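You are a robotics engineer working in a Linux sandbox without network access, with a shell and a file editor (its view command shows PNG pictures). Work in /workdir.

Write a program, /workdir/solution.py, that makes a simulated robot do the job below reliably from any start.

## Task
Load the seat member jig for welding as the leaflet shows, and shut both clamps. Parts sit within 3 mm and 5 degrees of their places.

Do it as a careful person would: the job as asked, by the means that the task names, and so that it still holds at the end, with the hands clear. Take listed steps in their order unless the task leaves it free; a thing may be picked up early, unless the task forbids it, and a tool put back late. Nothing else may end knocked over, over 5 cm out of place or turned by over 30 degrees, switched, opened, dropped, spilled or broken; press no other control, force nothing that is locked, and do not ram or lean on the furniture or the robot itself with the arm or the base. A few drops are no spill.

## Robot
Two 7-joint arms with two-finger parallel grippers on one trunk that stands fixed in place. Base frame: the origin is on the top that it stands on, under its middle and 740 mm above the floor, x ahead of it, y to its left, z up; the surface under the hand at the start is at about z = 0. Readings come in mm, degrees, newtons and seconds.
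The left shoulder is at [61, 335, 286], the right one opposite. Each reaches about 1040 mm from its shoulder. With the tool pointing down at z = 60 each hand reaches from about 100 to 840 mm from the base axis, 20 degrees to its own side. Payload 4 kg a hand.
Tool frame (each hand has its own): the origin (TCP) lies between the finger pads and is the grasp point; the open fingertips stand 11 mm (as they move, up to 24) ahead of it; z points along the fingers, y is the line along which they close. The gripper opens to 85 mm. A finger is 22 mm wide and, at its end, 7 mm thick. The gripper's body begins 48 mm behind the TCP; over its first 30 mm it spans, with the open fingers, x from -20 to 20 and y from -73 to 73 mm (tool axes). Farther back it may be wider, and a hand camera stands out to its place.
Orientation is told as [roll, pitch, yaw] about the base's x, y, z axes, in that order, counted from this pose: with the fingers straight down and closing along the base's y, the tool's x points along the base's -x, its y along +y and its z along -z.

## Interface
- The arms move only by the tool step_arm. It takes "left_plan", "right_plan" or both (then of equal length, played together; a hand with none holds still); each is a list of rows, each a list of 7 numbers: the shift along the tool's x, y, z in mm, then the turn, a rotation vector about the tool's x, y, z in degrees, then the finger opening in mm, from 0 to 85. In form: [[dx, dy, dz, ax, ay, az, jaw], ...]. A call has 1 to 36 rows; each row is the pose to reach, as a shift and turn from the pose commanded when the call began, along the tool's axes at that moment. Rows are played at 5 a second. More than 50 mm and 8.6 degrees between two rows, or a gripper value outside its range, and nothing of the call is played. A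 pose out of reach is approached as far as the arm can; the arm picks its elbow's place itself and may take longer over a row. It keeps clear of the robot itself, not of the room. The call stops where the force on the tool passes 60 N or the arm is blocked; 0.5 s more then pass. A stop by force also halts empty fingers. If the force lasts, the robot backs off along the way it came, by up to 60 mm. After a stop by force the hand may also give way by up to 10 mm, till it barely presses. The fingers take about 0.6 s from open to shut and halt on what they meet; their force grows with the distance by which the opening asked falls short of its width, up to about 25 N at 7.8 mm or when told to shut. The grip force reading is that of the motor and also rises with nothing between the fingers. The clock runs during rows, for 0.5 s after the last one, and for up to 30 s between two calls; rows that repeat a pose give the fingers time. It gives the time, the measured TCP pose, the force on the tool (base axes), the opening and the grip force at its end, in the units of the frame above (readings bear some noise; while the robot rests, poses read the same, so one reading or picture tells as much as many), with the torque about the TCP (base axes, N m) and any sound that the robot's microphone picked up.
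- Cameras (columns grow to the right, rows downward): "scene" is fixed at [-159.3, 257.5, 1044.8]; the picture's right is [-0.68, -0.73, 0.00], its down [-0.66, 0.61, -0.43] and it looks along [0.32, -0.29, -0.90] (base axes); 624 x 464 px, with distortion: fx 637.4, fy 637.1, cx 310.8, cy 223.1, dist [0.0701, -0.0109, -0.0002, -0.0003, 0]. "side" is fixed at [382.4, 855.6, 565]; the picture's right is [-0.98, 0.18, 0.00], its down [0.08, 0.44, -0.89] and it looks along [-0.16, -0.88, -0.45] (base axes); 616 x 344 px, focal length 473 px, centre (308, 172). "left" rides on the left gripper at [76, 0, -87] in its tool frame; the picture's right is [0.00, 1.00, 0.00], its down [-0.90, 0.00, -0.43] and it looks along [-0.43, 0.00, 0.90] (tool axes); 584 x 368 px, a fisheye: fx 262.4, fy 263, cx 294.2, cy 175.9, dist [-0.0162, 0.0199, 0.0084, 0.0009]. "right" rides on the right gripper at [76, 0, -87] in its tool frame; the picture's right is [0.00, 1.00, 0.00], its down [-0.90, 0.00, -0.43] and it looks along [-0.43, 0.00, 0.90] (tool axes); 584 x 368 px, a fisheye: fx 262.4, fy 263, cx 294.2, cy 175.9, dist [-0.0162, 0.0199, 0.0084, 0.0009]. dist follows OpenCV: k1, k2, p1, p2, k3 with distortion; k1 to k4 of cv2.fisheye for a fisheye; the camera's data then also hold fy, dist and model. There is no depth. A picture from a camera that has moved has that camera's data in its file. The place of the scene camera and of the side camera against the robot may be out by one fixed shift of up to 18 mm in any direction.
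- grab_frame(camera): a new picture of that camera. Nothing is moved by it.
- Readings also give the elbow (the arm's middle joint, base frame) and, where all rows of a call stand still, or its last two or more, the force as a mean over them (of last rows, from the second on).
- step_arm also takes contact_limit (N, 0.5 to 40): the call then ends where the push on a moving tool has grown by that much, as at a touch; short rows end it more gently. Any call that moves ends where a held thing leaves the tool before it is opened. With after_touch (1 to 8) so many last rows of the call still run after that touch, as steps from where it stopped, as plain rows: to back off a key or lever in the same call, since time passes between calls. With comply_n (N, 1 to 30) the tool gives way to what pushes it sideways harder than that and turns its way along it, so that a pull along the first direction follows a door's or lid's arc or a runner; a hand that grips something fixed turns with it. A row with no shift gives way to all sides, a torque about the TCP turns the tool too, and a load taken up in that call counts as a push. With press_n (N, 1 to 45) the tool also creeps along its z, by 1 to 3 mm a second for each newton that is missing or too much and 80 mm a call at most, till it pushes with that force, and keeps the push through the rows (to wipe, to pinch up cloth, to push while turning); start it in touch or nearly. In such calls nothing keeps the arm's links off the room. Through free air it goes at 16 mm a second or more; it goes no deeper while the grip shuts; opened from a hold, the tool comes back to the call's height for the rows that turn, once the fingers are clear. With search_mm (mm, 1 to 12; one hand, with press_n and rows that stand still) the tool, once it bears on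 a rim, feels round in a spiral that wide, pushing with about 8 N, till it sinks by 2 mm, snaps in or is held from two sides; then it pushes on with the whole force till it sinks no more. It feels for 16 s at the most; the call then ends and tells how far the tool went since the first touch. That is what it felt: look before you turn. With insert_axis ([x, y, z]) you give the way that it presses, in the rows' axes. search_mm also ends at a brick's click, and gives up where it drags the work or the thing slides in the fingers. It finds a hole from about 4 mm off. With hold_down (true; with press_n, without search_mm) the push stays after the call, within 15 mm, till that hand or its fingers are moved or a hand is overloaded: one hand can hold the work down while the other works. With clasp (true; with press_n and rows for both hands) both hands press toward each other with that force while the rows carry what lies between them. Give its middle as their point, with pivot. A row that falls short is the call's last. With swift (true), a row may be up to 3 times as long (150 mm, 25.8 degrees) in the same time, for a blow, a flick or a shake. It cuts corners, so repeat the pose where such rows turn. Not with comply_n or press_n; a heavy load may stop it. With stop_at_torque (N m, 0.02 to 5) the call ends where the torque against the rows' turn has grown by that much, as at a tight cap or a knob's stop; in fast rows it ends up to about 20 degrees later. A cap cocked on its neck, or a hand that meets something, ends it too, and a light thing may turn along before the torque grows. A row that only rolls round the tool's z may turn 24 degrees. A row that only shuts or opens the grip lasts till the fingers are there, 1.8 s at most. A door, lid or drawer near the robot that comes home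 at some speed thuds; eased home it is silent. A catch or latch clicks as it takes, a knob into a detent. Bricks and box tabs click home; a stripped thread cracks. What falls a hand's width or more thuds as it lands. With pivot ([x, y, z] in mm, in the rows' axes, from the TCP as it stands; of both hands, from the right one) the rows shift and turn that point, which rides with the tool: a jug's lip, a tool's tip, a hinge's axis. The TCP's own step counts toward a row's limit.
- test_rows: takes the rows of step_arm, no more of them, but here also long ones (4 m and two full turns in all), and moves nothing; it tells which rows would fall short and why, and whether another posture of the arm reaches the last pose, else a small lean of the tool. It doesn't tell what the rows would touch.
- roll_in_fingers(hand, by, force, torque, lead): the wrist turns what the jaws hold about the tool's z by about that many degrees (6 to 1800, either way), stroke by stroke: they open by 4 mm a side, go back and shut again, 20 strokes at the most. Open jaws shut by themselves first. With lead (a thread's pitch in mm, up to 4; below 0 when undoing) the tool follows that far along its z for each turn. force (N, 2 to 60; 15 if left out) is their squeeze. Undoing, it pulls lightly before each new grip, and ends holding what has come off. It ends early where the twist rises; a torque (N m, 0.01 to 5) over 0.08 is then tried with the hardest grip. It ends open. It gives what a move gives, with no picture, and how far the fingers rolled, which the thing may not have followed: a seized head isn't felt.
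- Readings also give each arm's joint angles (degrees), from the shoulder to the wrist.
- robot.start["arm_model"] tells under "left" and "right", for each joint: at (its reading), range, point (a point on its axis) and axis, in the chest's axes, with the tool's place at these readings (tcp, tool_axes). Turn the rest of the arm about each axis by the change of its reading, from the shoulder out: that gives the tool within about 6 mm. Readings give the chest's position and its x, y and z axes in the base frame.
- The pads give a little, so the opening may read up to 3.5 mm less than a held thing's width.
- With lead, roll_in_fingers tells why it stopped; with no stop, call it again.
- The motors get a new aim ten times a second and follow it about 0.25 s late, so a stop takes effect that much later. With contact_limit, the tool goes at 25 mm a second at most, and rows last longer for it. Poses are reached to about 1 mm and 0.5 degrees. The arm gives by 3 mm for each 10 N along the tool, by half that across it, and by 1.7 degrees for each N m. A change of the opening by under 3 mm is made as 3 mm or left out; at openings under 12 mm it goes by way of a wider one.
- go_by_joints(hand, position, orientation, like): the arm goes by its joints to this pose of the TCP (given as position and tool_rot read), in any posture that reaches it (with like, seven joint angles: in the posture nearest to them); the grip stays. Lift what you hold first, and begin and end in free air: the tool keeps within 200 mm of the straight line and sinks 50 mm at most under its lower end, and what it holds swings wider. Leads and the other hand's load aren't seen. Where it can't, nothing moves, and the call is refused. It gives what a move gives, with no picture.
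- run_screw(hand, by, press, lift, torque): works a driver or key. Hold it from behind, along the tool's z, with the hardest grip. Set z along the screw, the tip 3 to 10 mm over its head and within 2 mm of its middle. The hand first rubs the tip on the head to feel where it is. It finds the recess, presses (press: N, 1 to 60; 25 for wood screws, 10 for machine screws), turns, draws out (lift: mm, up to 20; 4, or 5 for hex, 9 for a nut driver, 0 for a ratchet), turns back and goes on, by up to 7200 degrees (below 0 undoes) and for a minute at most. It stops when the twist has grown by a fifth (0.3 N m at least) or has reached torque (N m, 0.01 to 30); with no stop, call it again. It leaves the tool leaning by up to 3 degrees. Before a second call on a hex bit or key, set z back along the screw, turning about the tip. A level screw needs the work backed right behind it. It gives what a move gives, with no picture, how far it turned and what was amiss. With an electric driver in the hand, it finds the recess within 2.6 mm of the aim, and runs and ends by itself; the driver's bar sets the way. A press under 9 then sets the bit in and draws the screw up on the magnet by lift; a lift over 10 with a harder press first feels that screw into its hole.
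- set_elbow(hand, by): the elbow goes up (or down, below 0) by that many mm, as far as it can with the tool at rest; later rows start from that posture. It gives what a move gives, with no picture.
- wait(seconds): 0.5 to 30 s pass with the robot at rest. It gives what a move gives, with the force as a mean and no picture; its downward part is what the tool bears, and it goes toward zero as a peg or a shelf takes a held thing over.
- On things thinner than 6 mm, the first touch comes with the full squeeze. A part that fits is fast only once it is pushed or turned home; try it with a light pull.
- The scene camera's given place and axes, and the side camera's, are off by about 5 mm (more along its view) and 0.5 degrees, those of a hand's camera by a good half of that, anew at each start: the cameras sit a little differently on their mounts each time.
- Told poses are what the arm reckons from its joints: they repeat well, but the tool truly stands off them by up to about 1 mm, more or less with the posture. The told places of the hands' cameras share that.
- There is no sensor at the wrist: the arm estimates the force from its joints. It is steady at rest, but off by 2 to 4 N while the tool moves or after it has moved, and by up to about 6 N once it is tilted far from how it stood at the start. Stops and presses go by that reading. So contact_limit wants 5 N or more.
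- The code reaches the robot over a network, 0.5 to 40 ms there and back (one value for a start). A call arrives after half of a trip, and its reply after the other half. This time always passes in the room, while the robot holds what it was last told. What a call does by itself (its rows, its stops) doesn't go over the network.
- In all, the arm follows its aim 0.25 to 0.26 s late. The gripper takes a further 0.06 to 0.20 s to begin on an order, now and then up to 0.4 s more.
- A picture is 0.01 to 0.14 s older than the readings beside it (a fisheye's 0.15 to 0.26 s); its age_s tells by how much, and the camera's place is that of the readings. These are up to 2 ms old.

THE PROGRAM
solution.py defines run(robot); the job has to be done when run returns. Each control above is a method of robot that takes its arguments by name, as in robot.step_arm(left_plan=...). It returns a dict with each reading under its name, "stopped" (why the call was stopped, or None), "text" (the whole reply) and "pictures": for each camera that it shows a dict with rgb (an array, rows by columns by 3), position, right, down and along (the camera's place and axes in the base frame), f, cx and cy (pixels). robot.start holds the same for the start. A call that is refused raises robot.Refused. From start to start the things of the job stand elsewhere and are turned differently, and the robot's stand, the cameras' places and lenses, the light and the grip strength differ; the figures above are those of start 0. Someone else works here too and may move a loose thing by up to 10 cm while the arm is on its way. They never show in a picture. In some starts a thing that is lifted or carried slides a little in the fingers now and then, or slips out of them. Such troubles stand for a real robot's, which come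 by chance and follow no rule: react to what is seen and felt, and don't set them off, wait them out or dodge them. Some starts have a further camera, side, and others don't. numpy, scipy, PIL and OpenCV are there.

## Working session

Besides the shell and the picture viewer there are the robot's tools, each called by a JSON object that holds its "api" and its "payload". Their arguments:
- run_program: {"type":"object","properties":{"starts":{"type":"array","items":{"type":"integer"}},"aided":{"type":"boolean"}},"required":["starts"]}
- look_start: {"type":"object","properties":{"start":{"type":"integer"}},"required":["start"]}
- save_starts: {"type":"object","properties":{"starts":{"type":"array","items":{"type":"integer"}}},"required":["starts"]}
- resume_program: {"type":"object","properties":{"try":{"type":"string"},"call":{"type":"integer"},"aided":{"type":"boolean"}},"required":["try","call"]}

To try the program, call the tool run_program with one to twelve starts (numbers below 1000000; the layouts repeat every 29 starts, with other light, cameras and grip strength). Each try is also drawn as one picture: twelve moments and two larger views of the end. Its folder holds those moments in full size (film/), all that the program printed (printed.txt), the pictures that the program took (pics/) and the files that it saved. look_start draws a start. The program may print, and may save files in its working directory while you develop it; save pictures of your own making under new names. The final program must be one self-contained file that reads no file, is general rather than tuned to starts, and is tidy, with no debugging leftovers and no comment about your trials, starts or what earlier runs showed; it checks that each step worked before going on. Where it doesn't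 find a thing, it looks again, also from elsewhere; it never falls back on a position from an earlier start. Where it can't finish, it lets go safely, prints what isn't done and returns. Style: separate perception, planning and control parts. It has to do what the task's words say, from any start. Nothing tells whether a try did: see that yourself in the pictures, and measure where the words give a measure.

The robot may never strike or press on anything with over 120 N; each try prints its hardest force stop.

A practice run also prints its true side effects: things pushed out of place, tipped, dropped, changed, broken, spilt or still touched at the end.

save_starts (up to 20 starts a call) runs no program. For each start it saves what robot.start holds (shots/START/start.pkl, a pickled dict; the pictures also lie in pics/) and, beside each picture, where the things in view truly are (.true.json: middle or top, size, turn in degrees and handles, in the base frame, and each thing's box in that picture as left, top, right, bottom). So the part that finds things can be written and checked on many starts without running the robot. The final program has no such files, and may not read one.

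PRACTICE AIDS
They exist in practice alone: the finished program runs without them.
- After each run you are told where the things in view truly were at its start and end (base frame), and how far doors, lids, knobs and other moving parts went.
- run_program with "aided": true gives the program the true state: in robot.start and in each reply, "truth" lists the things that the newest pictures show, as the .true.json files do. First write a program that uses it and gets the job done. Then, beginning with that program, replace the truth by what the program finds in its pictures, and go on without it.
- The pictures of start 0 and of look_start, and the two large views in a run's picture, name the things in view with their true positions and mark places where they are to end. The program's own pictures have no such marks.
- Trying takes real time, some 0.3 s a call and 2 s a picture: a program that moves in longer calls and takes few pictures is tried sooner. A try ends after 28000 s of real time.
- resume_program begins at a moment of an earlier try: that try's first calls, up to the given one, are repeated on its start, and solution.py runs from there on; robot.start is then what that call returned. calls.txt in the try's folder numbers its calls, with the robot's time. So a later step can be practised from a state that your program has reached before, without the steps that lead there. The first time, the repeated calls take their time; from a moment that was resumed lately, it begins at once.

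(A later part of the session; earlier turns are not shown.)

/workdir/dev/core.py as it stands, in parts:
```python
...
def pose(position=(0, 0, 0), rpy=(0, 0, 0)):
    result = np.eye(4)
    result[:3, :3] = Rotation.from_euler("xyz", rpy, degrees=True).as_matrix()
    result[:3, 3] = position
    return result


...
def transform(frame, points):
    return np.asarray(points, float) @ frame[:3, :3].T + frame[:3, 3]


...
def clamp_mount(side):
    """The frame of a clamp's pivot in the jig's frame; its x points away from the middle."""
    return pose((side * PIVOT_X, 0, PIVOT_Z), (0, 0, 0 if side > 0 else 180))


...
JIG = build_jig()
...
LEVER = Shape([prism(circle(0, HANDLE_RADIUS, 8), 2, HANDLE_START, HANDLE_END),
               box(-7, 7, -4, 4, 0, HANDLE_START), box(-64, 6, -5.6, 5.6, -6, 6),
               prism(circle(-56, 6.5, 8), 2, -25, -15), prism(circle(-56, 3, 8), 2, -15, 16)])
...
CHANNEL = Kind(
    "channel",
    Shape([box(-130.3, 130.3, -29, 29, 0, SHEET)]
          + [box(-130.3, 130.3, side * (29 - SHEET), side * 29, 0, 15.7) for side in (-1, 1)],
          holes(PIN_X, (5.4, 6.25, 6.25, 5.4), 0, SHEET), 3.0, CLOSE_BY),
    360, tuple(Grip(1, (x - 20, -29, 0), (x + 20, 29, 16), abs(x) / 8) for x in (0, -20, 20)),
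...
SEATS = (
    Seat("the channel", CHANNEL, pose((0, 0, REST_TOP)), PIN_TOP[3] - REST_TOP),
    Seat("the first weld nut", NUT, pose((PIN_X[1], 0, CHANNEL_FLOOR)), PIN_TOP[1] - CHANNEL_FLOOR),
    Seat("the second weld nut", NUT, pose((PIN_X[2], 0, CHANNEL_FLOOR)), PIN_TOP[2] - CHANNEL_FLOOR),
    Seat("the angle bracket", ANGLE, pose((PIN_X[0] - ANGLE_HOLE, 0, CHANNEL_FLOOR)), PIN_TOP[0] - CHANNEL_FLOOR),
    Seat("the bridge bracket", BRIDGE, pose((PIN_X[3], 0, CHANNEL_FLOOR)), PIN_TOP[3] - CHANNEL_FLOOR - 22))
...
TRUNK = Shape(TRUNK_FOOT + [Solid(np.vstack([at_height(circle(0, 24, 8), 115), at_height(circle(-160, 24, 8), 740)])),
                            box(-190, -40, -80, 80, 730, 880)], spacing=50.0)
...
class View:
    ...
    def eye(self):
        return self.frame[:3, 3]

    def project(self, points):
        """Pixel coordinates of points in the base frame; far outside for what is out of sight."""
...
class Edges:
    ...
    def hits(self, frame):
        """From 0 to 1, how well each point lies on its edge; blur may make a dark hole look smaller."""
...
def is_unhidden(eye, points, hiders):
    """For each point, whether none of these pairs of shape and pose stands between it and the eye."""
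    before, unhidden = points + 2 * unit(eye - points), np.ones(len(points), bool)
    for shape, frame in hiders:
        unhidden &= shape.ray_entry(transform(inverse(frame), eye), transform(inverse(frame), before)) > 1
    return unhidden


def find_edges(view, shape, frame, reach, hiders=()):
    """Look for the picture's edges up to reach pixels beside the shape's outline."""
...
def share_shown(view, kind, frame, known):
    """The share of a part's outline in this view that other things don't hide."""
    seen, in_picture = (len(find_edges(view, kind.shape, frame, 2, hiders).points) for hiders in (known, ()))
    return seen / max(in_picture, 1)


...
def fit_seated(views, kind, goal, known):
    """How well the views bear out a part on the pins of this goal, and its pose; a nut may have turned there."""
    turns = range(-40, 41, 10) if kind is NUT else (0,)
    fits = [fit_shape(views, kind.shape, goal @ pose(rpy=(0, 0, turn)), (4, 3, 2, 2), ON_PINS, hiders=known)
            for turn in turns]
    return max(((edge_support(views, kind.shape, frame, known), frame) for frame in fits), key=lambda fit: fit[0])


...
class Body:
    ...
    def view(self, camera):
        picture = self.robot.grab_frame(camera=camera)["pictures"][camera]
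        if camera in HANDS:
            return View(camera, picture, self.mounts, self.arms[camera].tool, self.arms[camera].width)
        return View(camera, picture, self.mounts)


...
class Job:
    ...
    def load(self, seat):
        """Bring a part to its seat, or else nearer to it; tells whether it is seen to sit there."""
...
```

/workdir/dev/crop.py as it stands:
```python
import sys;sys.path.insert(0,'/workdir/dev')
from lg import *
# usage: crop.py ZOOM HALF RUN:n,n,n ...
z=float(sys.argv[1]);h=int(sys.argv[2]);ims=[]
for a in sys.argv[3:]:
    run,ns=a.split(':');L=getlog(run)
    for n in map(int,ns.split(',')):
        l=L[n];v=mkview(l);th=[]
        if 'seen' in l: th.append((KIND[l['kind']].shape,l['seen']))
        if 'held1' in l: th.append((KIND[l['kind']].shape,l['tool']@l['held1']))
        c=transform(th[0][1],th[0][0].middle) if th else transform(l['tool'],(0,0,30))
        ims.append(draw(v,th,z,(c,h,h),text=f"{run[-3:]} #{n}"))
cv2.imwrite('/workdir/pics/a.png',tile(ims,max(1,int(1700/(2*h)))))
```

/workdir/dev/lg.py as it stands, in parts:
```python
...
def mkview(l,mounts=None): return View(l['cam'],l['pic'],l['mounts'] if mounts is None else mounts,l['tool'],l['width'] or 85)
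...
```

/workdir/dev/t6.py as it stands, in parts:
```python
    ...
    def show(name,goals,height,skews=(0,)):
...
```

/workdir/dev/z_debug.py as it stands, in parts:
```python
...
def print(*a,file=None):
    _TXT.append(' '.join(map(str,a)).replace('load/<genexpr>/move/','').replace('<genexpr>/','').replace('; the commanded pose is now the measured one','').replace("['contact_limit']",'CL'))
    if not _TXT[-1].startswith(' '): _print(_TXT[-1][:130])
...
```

{"api": "run_program", "payload": {"starts": [101,102,103,107,108,109,110,111], "aided": true}}

```text
start 101: the program ran to its end; ended at 1598 s after 814 calls; force stops 0; side effects: none; picture: runs/021_start101/film.png
truly, at the start (base frame, mm): pressed channel middle [121.0, -137.0, 8.0], turned -86.0 degrees; dark angle bracket middle [227.0, 182.0, 21.0], turned -44.0 degrees; gold bridge bracket middle [231.0, -390.0, 13.0], turned -124.0 degrees; large weld nut middle [88.0, 179.0, 5.0], turned 76.0 degrees; large weld nut middle [82.0, 122.0, 5.0], turned -90.0 degrees; red hold-down clamp middle [285.0, 110.0, 74.0], turned to 95.0 degrees (shut 0.0, open 95.0); leaflet middle [481.0, -77.0, 133.0], turned -93.0 degrees; yellow hold-down clamp middle [285.0, -309.0, 75.0], turned to 95.0 degrees (shut 0.0, open 95.0)
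truly, at the end (base frame, mm): pressed channel middle [285.0, -100.0, 44.0], turned -90.0 degrees; dark angle bracket middle [233.0, 175.0, 21.0], turned -27.0 degrees; gold bridge bracket middle [105.0, -160.0, 13.0], turned 180.0 degrees; large weld nut middle [285.0, -64.0, 43.0], turned 91.0 degrees; large weld nut middle [285.0, -102.0, 43.0], turned 1.0 degrees; yellow hold-down clamp middle [285.0, -309.0, 75.0], turned to 95.0 degrees (shut 0.0, open 95.0); red hold-down clamp middle [285.0, 110.0, 74.0], turned to 95.0 degrees (shut 0.0, open 95.0); leaflet middle [481.0, -77.0, 133.0], turned -93.0 degrees
truly, parts that move: red hold-down clamp turns from 0 (shut) to 95 (open) degrees: 95 at the start, 95 to 95 on the way, 95 at the end; yellow hold-down clamp turns from 0 (shut) to 95 (open) degrees: 95 at the start, 95 to 95 on the way, 95 at the end
INJECTED drop of channel at [  3. -77. 174.]
the right hand was stopped on its way: stopped in row 10 (right hand): the held thing left the tool
the weld nut is no longer where it was
lifting the angle bracket was stopped
INJECTED drop of bridge bracket at [120. -63. 240.]
lifting the bridge bracket was stopped
the left hand was stopped on its way: stopped in row 7 (left hand): the held thing left the tool
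lifting the bridge bracket was stopped
lifting the bridge bracket was stopped
loading the bridge bracket didn't work out
Not done: loading the bridge bracket, shutting the red clamp, shutting the yellow clamp
cpu 553

start 102: the program ran to its end; ended at 1775 s after 819 calls; force stops 0; side effects: none; picture: runs/021_start102/film.png
truly, at the start (base frame, mm): pressed channel middle [627.0, 303.0, 8.0], turned -46.0 degrees; dark angle bracket middle [467.0, 290.0, 21.0], turned -46.0 degrees; gold bridge bracket middle [697.0, 511.0, 13.0], turned -22.0 degrees; large weld nut middle [414.0, 153.0, 5.0], turned 175.0 degrees; large weld nut middle [556.0, 276.0, 5.0], turned 147.0 degrees; leaflet middle [302.0, 553.0, 133.0], turned 47.0 degrees; yellow hold-down clamp middle [583.0, 561.0, 75.0], turned to 95.0 degrees (shut 0.0, open 95.0); red hold-down clamp middle [287.0, 265.0, 74.0], turned to 95.0 degrees (shut 0.0, open 95.0); copper crown middle [194.0, -110.0, 11.0], turned 45.0 degrees; red scrap tray middle [145.0, 11.0, 14.0], turned 45.0 degrees
truly, at the end (base frame, mm): pressed channel middle [435.0, 414.0, 44.0], turned 45.0 degrees; dark angle bracket middle [467.0, 290.0, 21.0], turned -46.0 degrees; gold bridge bracket middle [697.0, 511.0, 13.0], turned -22.0 degrees; large weld nut middle [434.0, 73.0, 5.0], turned 59.0 degrees; large weld nut middle [431.0, 372.0, 57.0], turned 137.0 degrees; red hold-down clamp middle [287.0, 265.0, 74.0], turned to 95.0 degrees (shut 0.0, open 95.0); red scrap tray middle [145.0, 11.0, 14.0], turned 45.0 degrees; copper crown middle [194.0, -110.0, 11.0], turned 45.0 degrees; burnt pin middle [100.0, -196.0, 35.0], turned 45.0 degrees
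truly, parts that move: yellow hold-down clamp turns from 0 (shut) to 95 (open) degrees: 95 at the start, 95 to 95 on the way, 95 at the end; red hold-down clamp turns from 0 (shut) to 95 (open) degrees: 95 at the start, 95 to 95 on the way, 95 at the end
INJECTED drop of weld nut at [-33. -29. 125.]
there is no way for the weld nut
loading the first weld nut didn't work out
Not done: loading the first weld nut, loading the second weld nut, loading the angle bracket, loading the bridge bracket, shutting
cpu 1347

start 103: the program ran to its end; ended at 503 s after 282 calls; force stops 0; side effects: none; picture: runs/021_start103/film.png
truly, at the start (base frame, mm): pressed channel middle [138.0, 41.0, 8.0], turned -80.0 degrees; dark angle bracket middle [325.0, 274.0, 21.0], turned -24.0 degrees; gold bridge bracket middle [59.0, -185.0, 13.0], turned -34.0 degrees; large weld nut middle [149.0, 298.0, 5.0], turned -65.0 degrees; large weld nut middle [196.0, 249.0, 5.0], turned 38.0 degrees; leaflet middle [490.0, 99.0, 133.0], turned -89.0 degrees; leaflet middle [464.0, 640.0, 133.0], turned -90.0 degrees; red hold-down clamp middle [285.0, 210.0, 74.0], turned to 95.0 degrees (shut 0.0, open 95.0); yellow hold-down clamp middle [285.0, -209.0, 75.0], turned to 95.0 degrees (shut 0.0, open 95.0); red scrap tray middle [205.0, 490.0, 14.0], turned -90.0 degrees
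truly, at the end (base frame, mm): pressed channel middle [285.0, 0.0, 44.0], turned -90.0 degrees; dark angle bracket middle [342.0, 285.0, 21.0], turned -59.0 degrees; gold bridge bracket middle [285.0, -71.0, 51.0], turned -90.0 degrees; large weld nut middle [285.0, -2.0, 43.0], turned -180.0 degrees; large weld nut middle [285.0, 36.0, 43.0], turned 0.0 degrees; yellow hold-down clamp middle [285.0, -160.0, 102.0], turned to 0.2 degrees (shut 0.0, open 95.0); red hold-down clamp middle [285.0, 161.0, 103.0], turned to 0.0 degrees (shut 0.0, open 95.0); leaflet middle [490.0, 99.0, 133.0], turned -89.0 degrees
truly, parts that move: red hold-down clamp turns from 0 (shut) to 95 (open) degrees: 95 at the start, -0 to 95 on the way, 0 at the end; yellow hold-down clamp turns from 0 (shut) to 95 (open) degrees: 95 at the start, 0.2 to 95 on the way, 0.2 at the end
INJECTED drop of weld nut at [-24. -29. 129.]
the fingers didn't get hold of the angle bracket
The jig is loaded and both clamps are shut.
cpu 97

start 107: the program ran to its end; ended at 1139 s after 605 calls; force stops 0; side effects: none; picture: runs/021_start107/film.png
truly, at the start (base frame, mm): pressed channel middle [542.0, 273.0, 8.0], turned 14.0 degrees; dark angle bracket middle [417.0, 111.0, 21.0], turned -49.0 degrees; gold bridge bracket middle [645.0, 509.0, 13.0], turned -88.0 degrees; large weld nut middle [184.0, 212.0, 5.0], turned -66.0 degrees; large weld nut middle [280.0, 96.0, 5.0], turned -44.0 degrees; leaflet middle [369.0, 642.0, 133.0], turned 43.0 degrees; yellow hold-down clamp middle [583.0, 561.0, 75.0], turned to 95.0 degrees (shut 0.0, open 95.0); red hold-down clamp middle [287.0, 265.0, 74.0], turned to 95.0 degrees (shut 0.0, open 95.0); copper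 crown middle [194.0, -110.0, 11.0], turned 45.0 degrees; red scrap tray middle [145.0, 11.0, 14.0], turned 45.0 degrees; burnt pin middle [100.0, -196.0, 35.0], turned 45.0 degrees
truly, at the end (base frame, mm): pressed channel middle [435.0, 413.0, 44.0], turned 45.0 degrees; dark angle bracket middle [366.0, 345.0, 60.0], turned 45.0 degrees; gold bridge bracket middle [486.0, 464.0, 51.0], turned -135.0 degrees; large weld nut middle [409.0, 388.0, 43.0], turned 45.0 degrees; large weld nut middle [436.0, 415.0, 43.0], turned -45.0 degrees; yellow hold-down clamp middle [548.0, 527.0, 102.0], turned to 0.3 degrees (shut 0.0, open 95.0); leaflet middle [369.0, 642.0, 133.0], turned 43.0 degrees; red hold-down clamp middle [321.0, 300.0, 103.0], turned to 0.1 degrees (shut 0.0, open 95.0)
truly, parts that move: yellow hold-down clamp turns from 0 (shut) to 95 (open) degrees: 95 at the start, 0.3 to 95 on the way, 0.3 at the end; red hold-down clamp turns from 0 (shut) to 95 (open) degrees: 95 at the start, 0.1 to 95 on the way, 0.1 at the end
INJECTED drop of weld nut at [-57. -16. 128.]
the weld nut doesn't go down to its place
the left hand was stopped on its way: stopped in row 13 (left hand): the held thing left the tool
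the left hand was stopped on its way: stopped in row 5 (left hand): the held thing left the tool
INJECTED drop of angle bracket at [-96. -57. 159.]
lifting the bridge bracket was stopped
The jig is loaded and both clamps are shut.
cpu 379

start 108: the program ran to its end; ended at 865 s after 438 calls; force stops 0; side effects: none; picture: runs/021_start108/film.png
truly, at the start (base frame, mm): pressed channel middle [79.0, -223.0, 8.0], turned 179.0 degrees; dark angle bracket middle [72.0, 96.0, 21.0], turned 91.0 degrees; gold bridge bracket middle [143.0, -52.0, 13.0], turned 58.0 degrees; large weld nut middle [253.0, 139.0, 5.0], turned 43.0 degrees; large weld nut middle [180.0, 225.0, 5.0], turned -160.0 degrees; red hold-down clamp middle [285.0, 110.0, 74.0], turned to 95.0 degrees (shut 0.0, open 95.0); leaflet middle [479.0, -200.0, 133.0], turned -95.0 degrees; yellow hold-down clamp middle [285.0, -309.0, 75.0], turned to 95.0 degrees (shut 0.0, open 95.0); leaflet middle [464.0, 540.0, 133.0], turned -90.0 degrees; red scrap tray middle [205.0, 390.0, 14.0], turned -90.0 degrees
truly, at the end (base frame, mm): pressed channel middle [285.0, -101.0, 44.0], turned -90.0 degrees; dark angle bracket middle [285.0, -2.0, 60.0], turned -90.0 degrees; gold bridge bracket middle [285.0, -172.0, 51.0], turned -90.0 degrees; large weld nut middle [285.0, -64.0, 43.0], turned 0.0 degrees; large weld nut middle [285.0, -102.0, 43.0], turned -180.0 degrees; yellow hold-down clamp middle [285.0, -260.0, 102.0], turned to -0.0 degrees (shut 0.0, open 95.0); leaflet middle [479.0, -200.0, 133.0], turned -95.0 degrees; red hold-down clamp middle [285.0, 61.0, 103.0], turned to 0.0 degrees (shut 0.0, open 95.0); burnt pin middle [91.0, 568.0, 35.0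], turned -90.0 degrees; leaflet middle [464.0, 540.0, 133.0], turned -90.0 degrees; copper crown middle [85.0, 440.0, 11.0], turned -90.0 degrees; red scrap tray middle [205.0, 390.0, 14.0], turned -90.0 degrees
truly, parts that move: red hold-down clamp turns from 0 (shut) to 95 (open) degrees: 95 at the start, -0 to 95 on the way, 0 at the end; yellow hold-down clamp turns from 0 (shut) to 95 (open) degrees: 95 at the start, -0 to 95 on the way, -0 at the end
INJECTED drop of weld nut at [-54. -19. 173.]
INJECTED drop of angle bracket at [-96. -35. 149.]
The jig is loaded and both clamps are shut.
cpu 209

start 109: the program ran to its end; ended at 1075 s after 483 calls; force stops 0; side effects: none; picture: runs/021_start109/film.png
truly, at the start (base frame, mm): pressed channel middle [648.0, 317.0, 8.0], turned 117.0 degrees; dark angle bracket middle [526.0, 121.0, 21.0], turned -134.0 degrees; gold bridge bracket middle [672.0, 579.0, 13.0], turned 174.0 degrees; large weld nut middle [245.0, 59.0, 5.0], turned 72.0 degrees; large weld nut middle [480.0, 226.0, 5.0], turned -88.0 degrees; leaflet middle [300.0, 562.0, 133.0], turned 50.0 degrees; yellow hold-down clamp middle [583.0, 561.0, 75.0], turned to 95.0 degrees (shut 0.0, open 95.0); red hold-down clamp middle [287.0, 265.0, 74.0], turned to 95.0 degrees (shut 0.0, open 95.0); copper crown middle [194.0, -110.0, 11.0], turned 45.0 degrees; red scrap tray middle [145.0, 11.0, 14.0], turned 45.0 degrees
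truly, at the end (base frame, mm): 
truly, parts that move: yellow hold-down clamp turns from 0 (shut) to 95 (open) degrees: 95 at the start, 95 to 95 on the way, 95 at the end; red hold-down clamp turns from 0 (shut) to 95 (open) degrees: 95 at the start, 95 to 95 on the way, 95 at the end
INJECTED drop of channel at [ -1. -31. 180.]
lifting the channel was stopped
the fingers didn't get hold of the channel
the fingers didn't get hold of the channel
the fingers didn't get hold of the channel
lifting the channel was stopped
the fingers didn't get hold of the channel
the fingers didn't get hold of the channel
loading the channel didn't work out
Not done: loading the channel, loading the first weld nut, loading the second weld nut, loading the angle bracket, loading the bri
cpu 538

start 110: the program ran to its end; ended at 648 s after 341 calls; force stops 0; side effects: none; picture: runs/021_start110/film.png
truly, at the start (base frame, mm): pressed channel middle [573.0, 288.0, 8.0], turned -103.0 degrees; dark angle bracket middle [283.0, 137.0, 21.0], turned -51.0 degrees; gold bridge bracket middle [742.0, 473.0, 13.0], turned -12.0 degrees; large weld nut middle [418.0, 210.0, 5.0], turned -98.0 degrees; large weld nut middle [365.0, 53.0, 5.0], turned -67.0 degrees; leaflet middle [373.0, 636.0, 133.0], turned 48.0 degrees; red hold-down clamp middle [287.0, 265.0, 74.0], turned to 95.0 degrees (shut 0.0, open 95.0); yellow hold-down clamp middle [583.0, 561.0, 75.0], turned to 95.0 degrees (shut 0.0, open 95.0); red scrap tray middle [145.0, 11.0, 14.0], turned 45.0 degrees; copper crown middle [194.0, -110.0, 11.0], turned 45.0 degrees
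truly, at the end (base frame, mm): pressed channel middle [435.0, 413.0, 44.0], turned 45.0 degrees; dark angle bracket middle [436.0, 267.0, 21.0], turned 45.0 degrees; gold bridge bracket middle [486.0, 464.0, 51.0], turned -135.0 degrees; large weld nut middle [436.0, 415.0, 43.0], turned 45.0 degrees; large weld nut middle [410.0, 388.0, 43.0], turned -46.0 degrees; yellow hold-down clamp middle [548.0, 526.0, 102.0], turned to 0.2 degrees (shut 0.0, open 95.0); leaflet middle [373.0, 636.0, 133.0], turned 48.0 degrees; red hold-down clamp middle [321.0, 300.0, 103.0], turned to -0.0 degrees (shut 0.0, open 95.0)
truly, parts that move: red hold-down clamp turns from 0 (shut) to 95 (open) degrees: 95 at the start, -0 to 95 on the way, -0 at the end; yellow hold-down clamp turns from 0 (shut) to 95 (open) degrees: 95 at the start, 0.2 to 95 on the way, 0.2 at the end
the channel is no longer where it was
INJECTED drop of weld nut at [-71. -39. 123.]
INJECTED drop of angle bracket at [-93. -49. 157.]
The jig is loaded and both clamps are shut.
cpu 183

start 111: the program ran to its end; ended at 1306 s after 608 calls; force stops 0; side effects: none; picture: runs/021_start111/film.png
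truly, at the start (base frame, mm): pressed channel middle [158.0, -102.0, 8.0], turned -93.0 degrees; dark angle bracket middle [76.0, 99.0, 21.0], turned 158.0 degrees; gold bridge bracket middle [192.0, -393.0, 13.0], turned -114.0 degrees; large weld nut middle [336.0, 190.0, 5.0], turned -123.0 degrees; large weld nut middle [198.0, 263.0, 5.0], turned -104.0 degrees; leaflet middle [492.0, -81.0, 133.0], turned -95.0 degrees; yellow hold-down clamp middle [285.0, -309.0, 75.0], turned to 95.0 degrees (shut 0.0, open 95.0); red hold-down clamp middle [285.0, 110.0, 74.0], turned to 95.0 degrees (shut 0.0, open 95.0)
truly, at the end (base frame, mm): 
truly, parts that move: yellow hold-down clamp turns from 0 (shut) to 95 (open) degrees: 95 at the start, 95 to 95 on the way, 95 at the end; red hold-down clamp turns from 0 (shut) to 95 (open) degrees: 95 at the start, 95 to 95 on the way, 95 at the end
the fingers didn't get hold of the channel
INJECTED drop of channel at [  2.  -8. 180.]
loading the channel didn't work out
Not done: loading the channel, loading the first weld nut, loading the second weld nut, loading the angle bracket, loading the bri
cpu 523
```

```bash
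cd /workdir; for s in 101 103 110; do echo == $s; grep "seated angle" runs/021_start$s/debug.txt | cut -c1-150; done; grep -n "seated angle" runs/021_start10[78]/debug.txt runs/020*/debug.txt | awk '{print $1,$2,$6}' | cut -c6- | tr '\n' ' '
```

```text
== 101
  #58 seated angle bracket 0.59 [ 0.  -0.2 -0.  -0.1  0.  -0.2] true-est [-52.  177.2 -38.5] tilt 0
== 103
  #39 seated angle bracket 0.6 [-0.2  0.1  0.   0.1  0.   0.1] true-est [ 57.  186.4 -38.5] tilt 0
  #46 seated angle bracket 0.33 [-0.5  0.3  0.   0.1  0.3  0.2] true-est [ 57.  186.4 -38.5] tilt 0
  #47 seated angle bracket 0.28 [-0.4 -0.3  0.  -0.1  0.2  1.6] true-est [ 57.  186.4 -38.5] tilt 0
== 110
  #47 seated angle bracket 0.39 [ 0.  -0.1 -0.  -0.   0.  -2.7] true-est [ 70.2 -77.4 -38.5] tilt 0
  #48 seated angle bracket 0.57 [ 0.  -0.2  0.  -0.1  0.  -0.4] true-est [ 70.2 -77.4 -38.5] tilt 0
  #55 seated angle bracket 0.35 [-0.3 -0.2  0.  -0.1  0.3 -0.7] true-est [ 70.2 -77.4 -38.5] tilt 0
  #56 seated angle bracket 0.36 [-0.5  0.2  0.1  0.1  0.2  0.3] true-est [ 70.2 -77.4 -38.5] tilt 0
021_start107/debug.txt:96: #63 0.34 021_start107/debug.txt:97: #64 0.33 021_start107/debug.txt:99: #63 0.34 021_start107/debug.txt:100: #64 0.33 021_start107/debug.txt:101: #65 0.51 021_start107/debug.txt:102: #66 0.16 021_start107/debug.txt:103: #67 0.33 021_start107/debug.txt:121: #83 0.43 021_start107/debug.txt:122: #84 0.55 021_start107/debug.txt:136: #91 0.25 021_start107/debug.txt:137: #92 0.23 021_start107/debug.txt:147: #100 0.82 021_start107/debug.txt:172: #113 0.68 021_start107/debug.txt:173: #114 0.67 021_start108/debug.txt:66: #45 0.52 021_start108/debug.txt:67: #46 0.48 021_start108/debug.txt:69: #45 0.52 021_start108/debug.txt:70: #46 0.48 021_start108/debug.txt:71: #47 0.49 021_start108/debug.txt:72: #48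 0.41 021_start108/debug.txt:73: #49 0.38 021_start108/debug.txt:77: #55 0.3 021_start108/debug.txt:78: #56 0.41 021_start108/debug.txt:79: #57 0.38 021_start108/debug.txt:89: #66 0.85 021_start108/debug.txt:105: #72 0.77 021_start108/debug.txt:106: #73 0.8 020_start0/debug.txt:60: #43 0.56 020_start0/debug.txt:136: #64 0.46 020_start0/debug.txt:137: #65 0.52 020_start0/debug.txt:163: #73 0.9 020_start0/debug.txt:182: #80 0.79 020_start0/debug.txt:183: #81 0.81 020_start101/debug.txt:62: #59 0.77 020_start102/debug.txt:123: #92 0.46 020_start102/debug.txt:124: #93 0.55 020_start104/debug.txt:57: #39 0.56 020_start104/debug.txt:58: #40 0.42 020_start104/debug.txt:70: #47 0.37 020_start104/debug.txt:84: #55 0.49 020_start104/debug.txt:90: #61 0.43 020_start104/debug.txt:100: #69 0.81 020_start104/debug.txt:123: #78 0.71 020_start104/debug.txt:124: #79 0.79 020_start105/debug.txt:79: #58 0.46 020_start105/debug.txt:80: #59 0.47 020_start105/debug.txt:104: #74 0.42 020_start105/debug.txt:114: #82 0.86 020_start105/debug.txt:164: #106 0.74 020_start105/debug.txt:165: #107 0.68 020_start106/debug.txt:36: #32 0.44 020_start106/debug.txt:37: #33 0.34 020_start106/debug.txt:51: #43 0.63 020_start106/debug.txt:101: #66 0.74 020_start106/debug.txt:102: #67 0.77 
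```

```bash
cd /workdir/dev; cat > t47.py <<'EOF'
from lg import *
from scipy.spatial import cKDTree
def telling(view,shape,frame,known,px=2.5):
    e=find_edges(view,shape,frame,2.5,known)
    if len(e.points)<12: return 0,0
    others=np.vstack([transform(f,np.vstack([s.points+k*s.tangents for k in (-1.5,-.5,.5,1.5)])) for s,f in known[1:]])
    others=others[np.linalg.norm(others-transform(frame,shape.middle),axis=1)<shape.radius+90]
    others=others[is_unhidden(view.eye,others,known)]
    new=cKDTree(view.project(others)).query(view.project(transform(frame,e.points)))[0]>px
    return (e.hits(frame)[new].mean() if new.sum()>=10 else 0),new.sum()
out=[]
for r in sorted(sum([glob.glob(p) for p in sys.argv[2:]],[])):
    L=pickle.load(open(r+'/log.pkl','rb'))
    for n,l in enumerate(L):
        if not('seen' in l and 'expected' not in l and not l['tag'].endswith(('take','claim'))) or not l['truth']: continue
        l['pic']['rgb']=cv2.imdecode(l['pic']['rgb'],1);v=mkview(l)
        seats=SEATS if 'inspect' in l['tag'] else [s for s in SEATS if s.kind.name==l['kind']]
        for seat in seats:
            goal=l['jig']@seat.place
            if np.linalg.norm(v.eye-goal[:3,3])>350: continue
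            known=[(TRUNK,np.eye(4)),(JIG,l['jig'])]+[(LEVER,l['jig']@clamp_mount(s)@pose(rpy=(0,95,0))) for s in (-1,1)]+[(st.kind.shape,l['seated'][st.name]) for st in SEATS if st.name in l['seated'] and st is not seat]
            if seat.kind is not CHANNEL and 'the channel' not in l['seated']: continue
            m=transform(goal,seat.kind.shape.middle)
            true=any(seat.kind.name in t['name'] and np.linalg.norm(m-t['centre'])<4 for x in L[max(0,n-0):n+1] for t in x['truth'] or [])
            s,f=fit_seated([v],seat.kind,goal,known)
            out.append((r[14:],n,seat.kind.name,true,s,*telling(v,seat.kind.shape,f,known),'inspect' in l['tag'],l['tag'][-12:],share_shown(v,seat.kind,f,known)))
pickle.dump(out,open(sys.argv[1],'wb'))
EOF
(python t47.py /tmp/s1.pkl '/workdir/runs/020_*' '/workdir/runs/017_*' & python t47.py /tmp/s2.pkl '/workdir/runs/021_*' '/workdir/runs/014_*'; wait); cat > t48.py <<'EOF'
import pickle,numpy as np
O=sum([pickle.load(open(f'/tmp/s{k}.pkl','rb')) for k in (1,2)],[])
for kind in sorted({o[2] for o in O}):
    for name,sel in (('placed',lambda o:o[3] and o[8].endswith('load')),('other true',lambda o:o[3] and not o[8].endswith('load')),('false',lambda o:not o[3])):
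        A=[o for o in O if o[2]==kind and sel(o)]
        if not A: continue
        f=lambda k:np.round(np.sort([o[k] for o in A])[[0,1,2,len(A)//2,-3,-2,-1]],2) if len(A)>2 else [o[k] for o in A]
        print(kind[:6],name.ljust(10),len(A),'old',f(4),'new',f(5))
for o in sorted([o for o in O if not o[3]],key=lambda o:-o[5])[:8]: print(o[:3],np.round(o[4:7],2),o[8])
for o in sorted([o for o in O if o[3] and o[8].endswith('load')],key=lambda o:o[5])[:8]: print(o[:3],np.round(o[4:7],2),o[8])
EOF
python t48.py
```

```text
angle  placed     21 old [0.7  0.78 0.8  0.86 0.89 0.9  0.91] new [0.7  0.74 0.74 0.83 0.89 0.89 0.91]
angle  other true 24 old [0.6  0.66 0.66 0.77 0.83 0.83 0.87] new [0.57 0.63 0.65 0.82 0.89 0.89 0.9 ]
angle  false      44 old [0.16 0.23 0.25 0.43 0.57 0.59 0.6 ] new [0.   0.04 0.06 0.27 0.6  0.7  0.75]
bridge placed     20 old [0.71 0.74 0.75 0.77 0.8  0.8  0.84] new [0.68 0.7  0.71 0.74 0.79 0.79 0.84]
bridge other true 43 old [0.7  0.72 0.75 0.79 0.83 0.83 0.84] new [0.66 0.68 0.7  0.78 0.84 0.85 0.9 ]
bridge false      29 old [0.   0.   0.   0.24 0.39 0.39 0.55] new [0.   0.   0.   0.12 0.22 0.25 0.33]
channe placed     33 old [0.66 0.74 0.74 0.84 0.9  0.92 0.93] new [0.62 0.75 0.76 0.85 0.9  0.9  0.93]
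channe other true 27 old [0.54 0.84 0.84 0.87 0.91 0.91 0.93] new [0.51 0.83 0.83 0.88 0.91 0.92 0.93]
channe false      67 old [0.22 0.22 0.24 0.3  0.42 0.43 0.45] new [0.03 0.03 0.04 0.12 0.23 0.25 0.26]
weld n placed     78 old [0.   0.49 0.57 0.78 0.86 0.87 0.93] new [0.   0.44 0.58 0.81 0.92 0.92 0.93]
weld n other true 93 old [0.   0.   0.   0.79 0.9  0.91 0.93] new [0.   0.   0.   0.81 0.92 0.92 0.93]
weld n false      217 old [0.   0.   0.   0.25 0.52 0.55 0.55] new [0.   0.   0.   0.07 0.46 0.49 0.6 ]
('021_start101', 58, 'angle bracket') [ 0.59  0.75 44.  ] ound/look_at
('021_start103', 39, 'angle bracket') [ 0.6  0.7 51. ] ound/look_at
('021_start102', 75, 'weld nut') [ 0.55  0.6  25.  ] ound/look_at
('020_start104', 39, 'angle bracket') [ 0.56  0.6  71.  ] ound/look_at
('020_start104', 61, 'angle bracket') [ 0.43  0.59 16.  ] ound/look_at
('017_start33', 31, 'angle bracket') [ 0.53  0.54 41.  ] ound/look_at
('020_start0', 43, 'angle bracket') [ 0.56  0.51 64.  ] ound/look_at
('021_start102', 75, 'weld nut') [ 0.5   0.49 27.  ] ound/look_at
('021_start110', 42, 'weld nut') [0. 0. 0.] do/load
('021_start110', 42, 'weld nut') [ 0.49  0.44 72.  ] do/load
('021_start107', 80, 'weld nut') [ 0.63  0.58 78.  ] do/load
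('017_start33', 19, 'channel') [  0.66   0.62 319.  ] do/load
('014_start24', 33, 'weld nut') [ 0.68  0.66 62.  ] do/load
('020_start107', 94, 'weld nut') [ 0.68  0.67 67.  ] do/load
('017_start28', 58, 'weld nut') [ 0.67  0.68 82.  ] do/load
('020_start105', 105, 'bridge bracket') [  0.76   0.68 218.  ] do/load
```

```bash
cd /workdir; python dev/crop.py 3 210 021_start101:58 021_start103:39 021_start110:48 020_start104:39 021_start102:75 021_start110:42 021_start107:80 021_start108:66
```

```text
(no output)
```

View /workdir/pics/a.png

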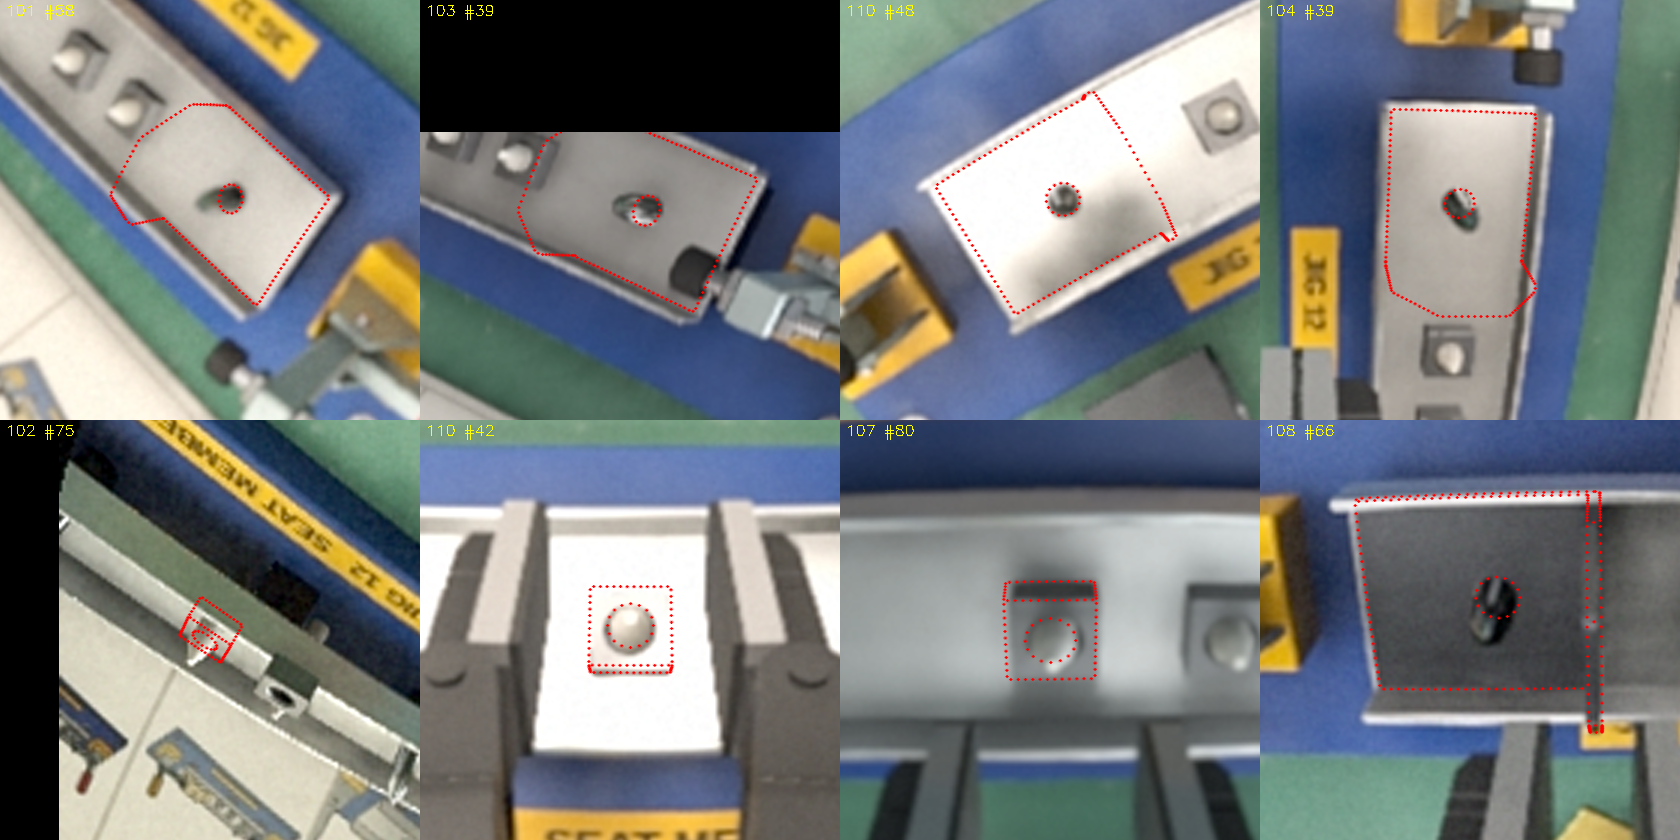

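```bash
cd /workdir; cat > dev/show.sh <<'EOF'
#!/bin/bash
# show.sh RUN [width]: condensed debug log
grep -v "seated\|^  t=.*CL.*w [0-9.]* *$" /workdir/runs/$1/debug.txt | awk '/unreachable/{c++; if(c>1) next} !/unreachable/{c=0} /NONE [0-9]*s$/{d++; if(d>1) next} !/NONE [0-9]*s$/{d=0} {print}' | sed 's/do\/\|load\/\|_pl \|_dl\/\|_ap\/\|_sh\/\|line_to\///g; s/bracket //; s/  */ /g' | cut -c1-${2:-170}
EOF
chmod +x dev/show.sh; grep -h "finds" runs/02[01]*/debug.txt | grep -o "('angle', [0-9]*, \[-[0-9.]*, -\?[0-9]\.0, [0-9.]*\], [0-9.]*)" | head; dev/show.sh 021_start109 | head -64
```

```text
 #11 loose: [('chann', 0, [83.0, -220.0, 8.0], 0.69), ('bridg', 0, [285.0, -50.0, 12.0], 0.72), ('angle', 0, [-143.0, -271.0, 21.0], 0.7), ('weld ', 0, [-101.0, -164.0, 4
 approach channel entry 45 goal tilt 0 left axis 1 skew 0 gap 80.0 [ 0. 0. -63.] [ 0. -0. -135.] 3s
 #12 confirm channel [-0.3 -0.3 0. -0. 0. -0.1] 0.87
 #13 gripped channel [ 0. 0.2 0. 0. -0. 0. ] true-est [-0.2 0.8 0. ] tilt 0 support 0.81
INJECTED drop of channel at [ -1. -31. 180.]
 #[14, 15] finds [] true {((-8.0, -87.0, 16.0), 163)}
 #[14, 15, 16, 17, 18] finds [('chann', 163, [-9.0, -87.0, 16.0], 0.69)] true {((-8.0, -87.0, 16.0), 163)}
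 #[19, 20, 21] confirm_find ('chann', 163, [-9.0, -87.0, 16.0], 0.65)
 approach channel entry 45 goal tilt 0 NONE 0s
 approach channel entry 0 goal tilt 180 left axis 1 skew 0 gap 80.0 [ -17. -0. -136.] [ 0. 0. -120.] 2s
 #22 confirm channel [ 0. 0.4 -0.1 0. 0. 0.1] 0.88
 #23 gripped channel [-0.1 0.1 0.1 -0. 0. -0.1] true-est [0.2 1.5 0.2] tilt 163 support 0.89
 t=208 rearrange/move/take/left [] [503.9 331.6 87.1] [ -16.7 -0.2 -135.6] F [-0.3 -0.3 -1.7] w 28.8 stopped in row 7 (left hand): the held thing left the tool
lifting the channel was stopped
 #[24, 25] finds [('chann', 180, [-11.0, -102.0, 8.0], 0.69)] true {((-10.0, -102.0, 8.0), 180)}
 #[26, 27, 28] confirm_find ('chann', 180, [-11.0, -102.0, 8.0], 0.71)
 approach channel entry 45 goal tilt 0 NONE 0s
 approach channel entry 0 goal tilt 180 left axis 1 skew 0 gap 80.0 [ -0. -0. -136.] [ 0. 0. -150.] 11s
 #29 confirm channel [-0.2 0.1 0. 0. -0. 0.1] 0.82
 SHORT rearrange/move/take/set_jaws left [499.1 333.3 31.1] [ -0. -0. -135.9] [8.9 0.5] [ 8.3 39.5 13.3 107.9 -15.2 33.8 -29.6] ["left joints allow a turn about the tool'
 #30 gripped channel NONE true-est [ 0.9 1.7 -0.2] tilt 180 support 0.2
 SHORT rearrange/move/take/line_to left [499.1 333.3 86.1] [ -0. -0. -135.9] [8.3 0.6] [ 10. 35.3 15.2 106.1 -13.2 40.9 -31.5] ["left joints allow a turn about the tool's
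the fingers didn't get hold of the channel
 #[31, 32] finds [('chann', 180, [-9.0, -101.0, 8.0], 0.68)] true set()
 #[33, 34, 35] confirm_find ('chann', 180, [-9.0, -101.0, 8.0], 0.7)
 approach channel entry 45 goal tilt 0 NONE 0s
 approach channel entry 0 goal tilt 180 left axis 1 skew 0 gap 80.0 [ -0. -0. -136.] [ 0. 0. -150.] 16s
 #36 confirm channel [-0.7 0.2 0. -0. -0. 0.1] 0.78
 SHORT rearrange/move/take/set_jaws left [513.6 348.2 30.9] [ -0. -0. -135.8] [9.3 0.2] [ -4.2 40.6 -2.2 104. 2.2 35.2 -43.5] ["left joints allow a turn about the tool's 
 #37 gripped channel NONE support 0.21
 SHORT rearrange/move/take/line_to left [513.6 348.2 85.9] [ -0. -0. -135.8] [9. 0.3] [ -3.4 36.3 -1.9 103.2 1.9 40.8 -43.9] ["left joints allow a turn about the tool's z
the fingers didn't get hold of the channel
 #[38, 39] finds [('chann', 180, [-8.0, -104.0, 8.0], 0.69)] true set()
 #[40, 41, 42] confirm_find ('chann', 180, [-8.0, -104.0, 8.0], 0.71)
 approach channel entry 45 goal tilt 0 NONE 0s
 approach channel entry 0 goal tilt 180 left axis 1 skew 0 gap 80.0 [ 0. 0. 44.] [-0. 0. 30.] 6s
 #43 confirm channel [ 0.5 -0.2 0. 0. 0. -0.1] 0.82
 SHORT rearrange/move/take/set_jaws left [502. 334.4 30.9] [ 0. 0. 43.8] [9.3 0.3] [-29.7 49.8 -45.8 105.4 48.9 46.5 94.4] ["left joints allow a turn about the tool's z o
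 #44 gripped channel NONE true-est [2. 0.6 0. ] tilt 180 support 0.19
 SHORT rearrange/move/take/line_to left [502. 334.4 85.9] [ 0. 0. 43.8] [9.2 0.4] [-31.2 46.1 -49. 104.3 44.4 51.3 96.9] ["left joints allow a turn about the tool's z of:
the fingers didn't get hold of the channel
 #[45, 46] finds [('chann', 180, [-7.0, -104.0, 8.0], 0.68)] true {((-6.0, -104.0, 8.0), 180)}
 #[47, 48, 49] confirm_find ('chann', 180, [-7.0, -104.0, 8.0], 0.68)
 approach channel entry 45 goal tilt 0 NONE 0s
 approach channel entry 0 goal tilt 180 left axis 1 skew 0 gap 80.0 [-0. 0. 44.] [-0. 0. 30.] 8s
 #50 confirm channel [ 0.4 0. 0. 0. 0. -0.1] 0.81
 #51 gripped channel [ 0.5 0. 0.2 0. -0. 0. ] true-est [ 0.4 -0.1 -0. ] tilt 180 support 0.84
 t=546 rearrange/move/take/left [] [517.2 348.7 81.8] [ 0. -0.1 43.9] F [ 0.2 -1.2 0.5] w 3.6 stopped in row 6 (left hand): the held thing left the tool
lifting the channel was stopped
 #[52, 53] finds [('chann', 180, [-9.0, -103.0, 8.0], 0.67)] true set()
 #[54, 55, 56] confirm_find ('chann', 180, [-9.0, -103.0, 8.0], 0.7)
 approach channel entry 45 goal tilt 0 NONE 0s
 approach channel entry 0 goal tilt 180 left axis 1 skew 0 gap 80.0 [ 0. 0. 44.] [-0. 0. 30.] 11s
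 #57 confirm channel [0.5 0. 0. 0. 0. 0. ] 0.77
 t=618 rearrange/move/take/set_jaws/left [] [488.7 322.3 40.1] [-0.1 -0.3 44.3] F [-0.7 -0.3 -1.1] w 0.0 stopped in row 1 (left hand): the held thing left the tool
 #58 gripped channel NONE support 0.2
the fingers didn't get hold of the channel
 #[59, 60] finds [('chann', 180, [-7.0, -101.0, 8.0], 0.69)] true set()
 #[61, 62, 63] confirm_find ('chann', 180, [-7.0, -101.0, 8.0], 0.69)
 approach channel entry 45 goal tilt 0 NONE 0s
 #64 confirm channel [ 0.5 -0.7 0. -0. -0. -0. ] 0.75
 shove ('chann', 180, [-7.0, -101.0, 8.0], 0.69) True 13s
 #[65, 66] finds [('chann', 180, [31.0, -103.0, 8.0], 0.69)] true {((32.0, -103.0, 8.0), 180)}
 #[67, 68, 69] confirm_find ('chann', 180, [31.0, -102.0, 8.0], 0.67)
```

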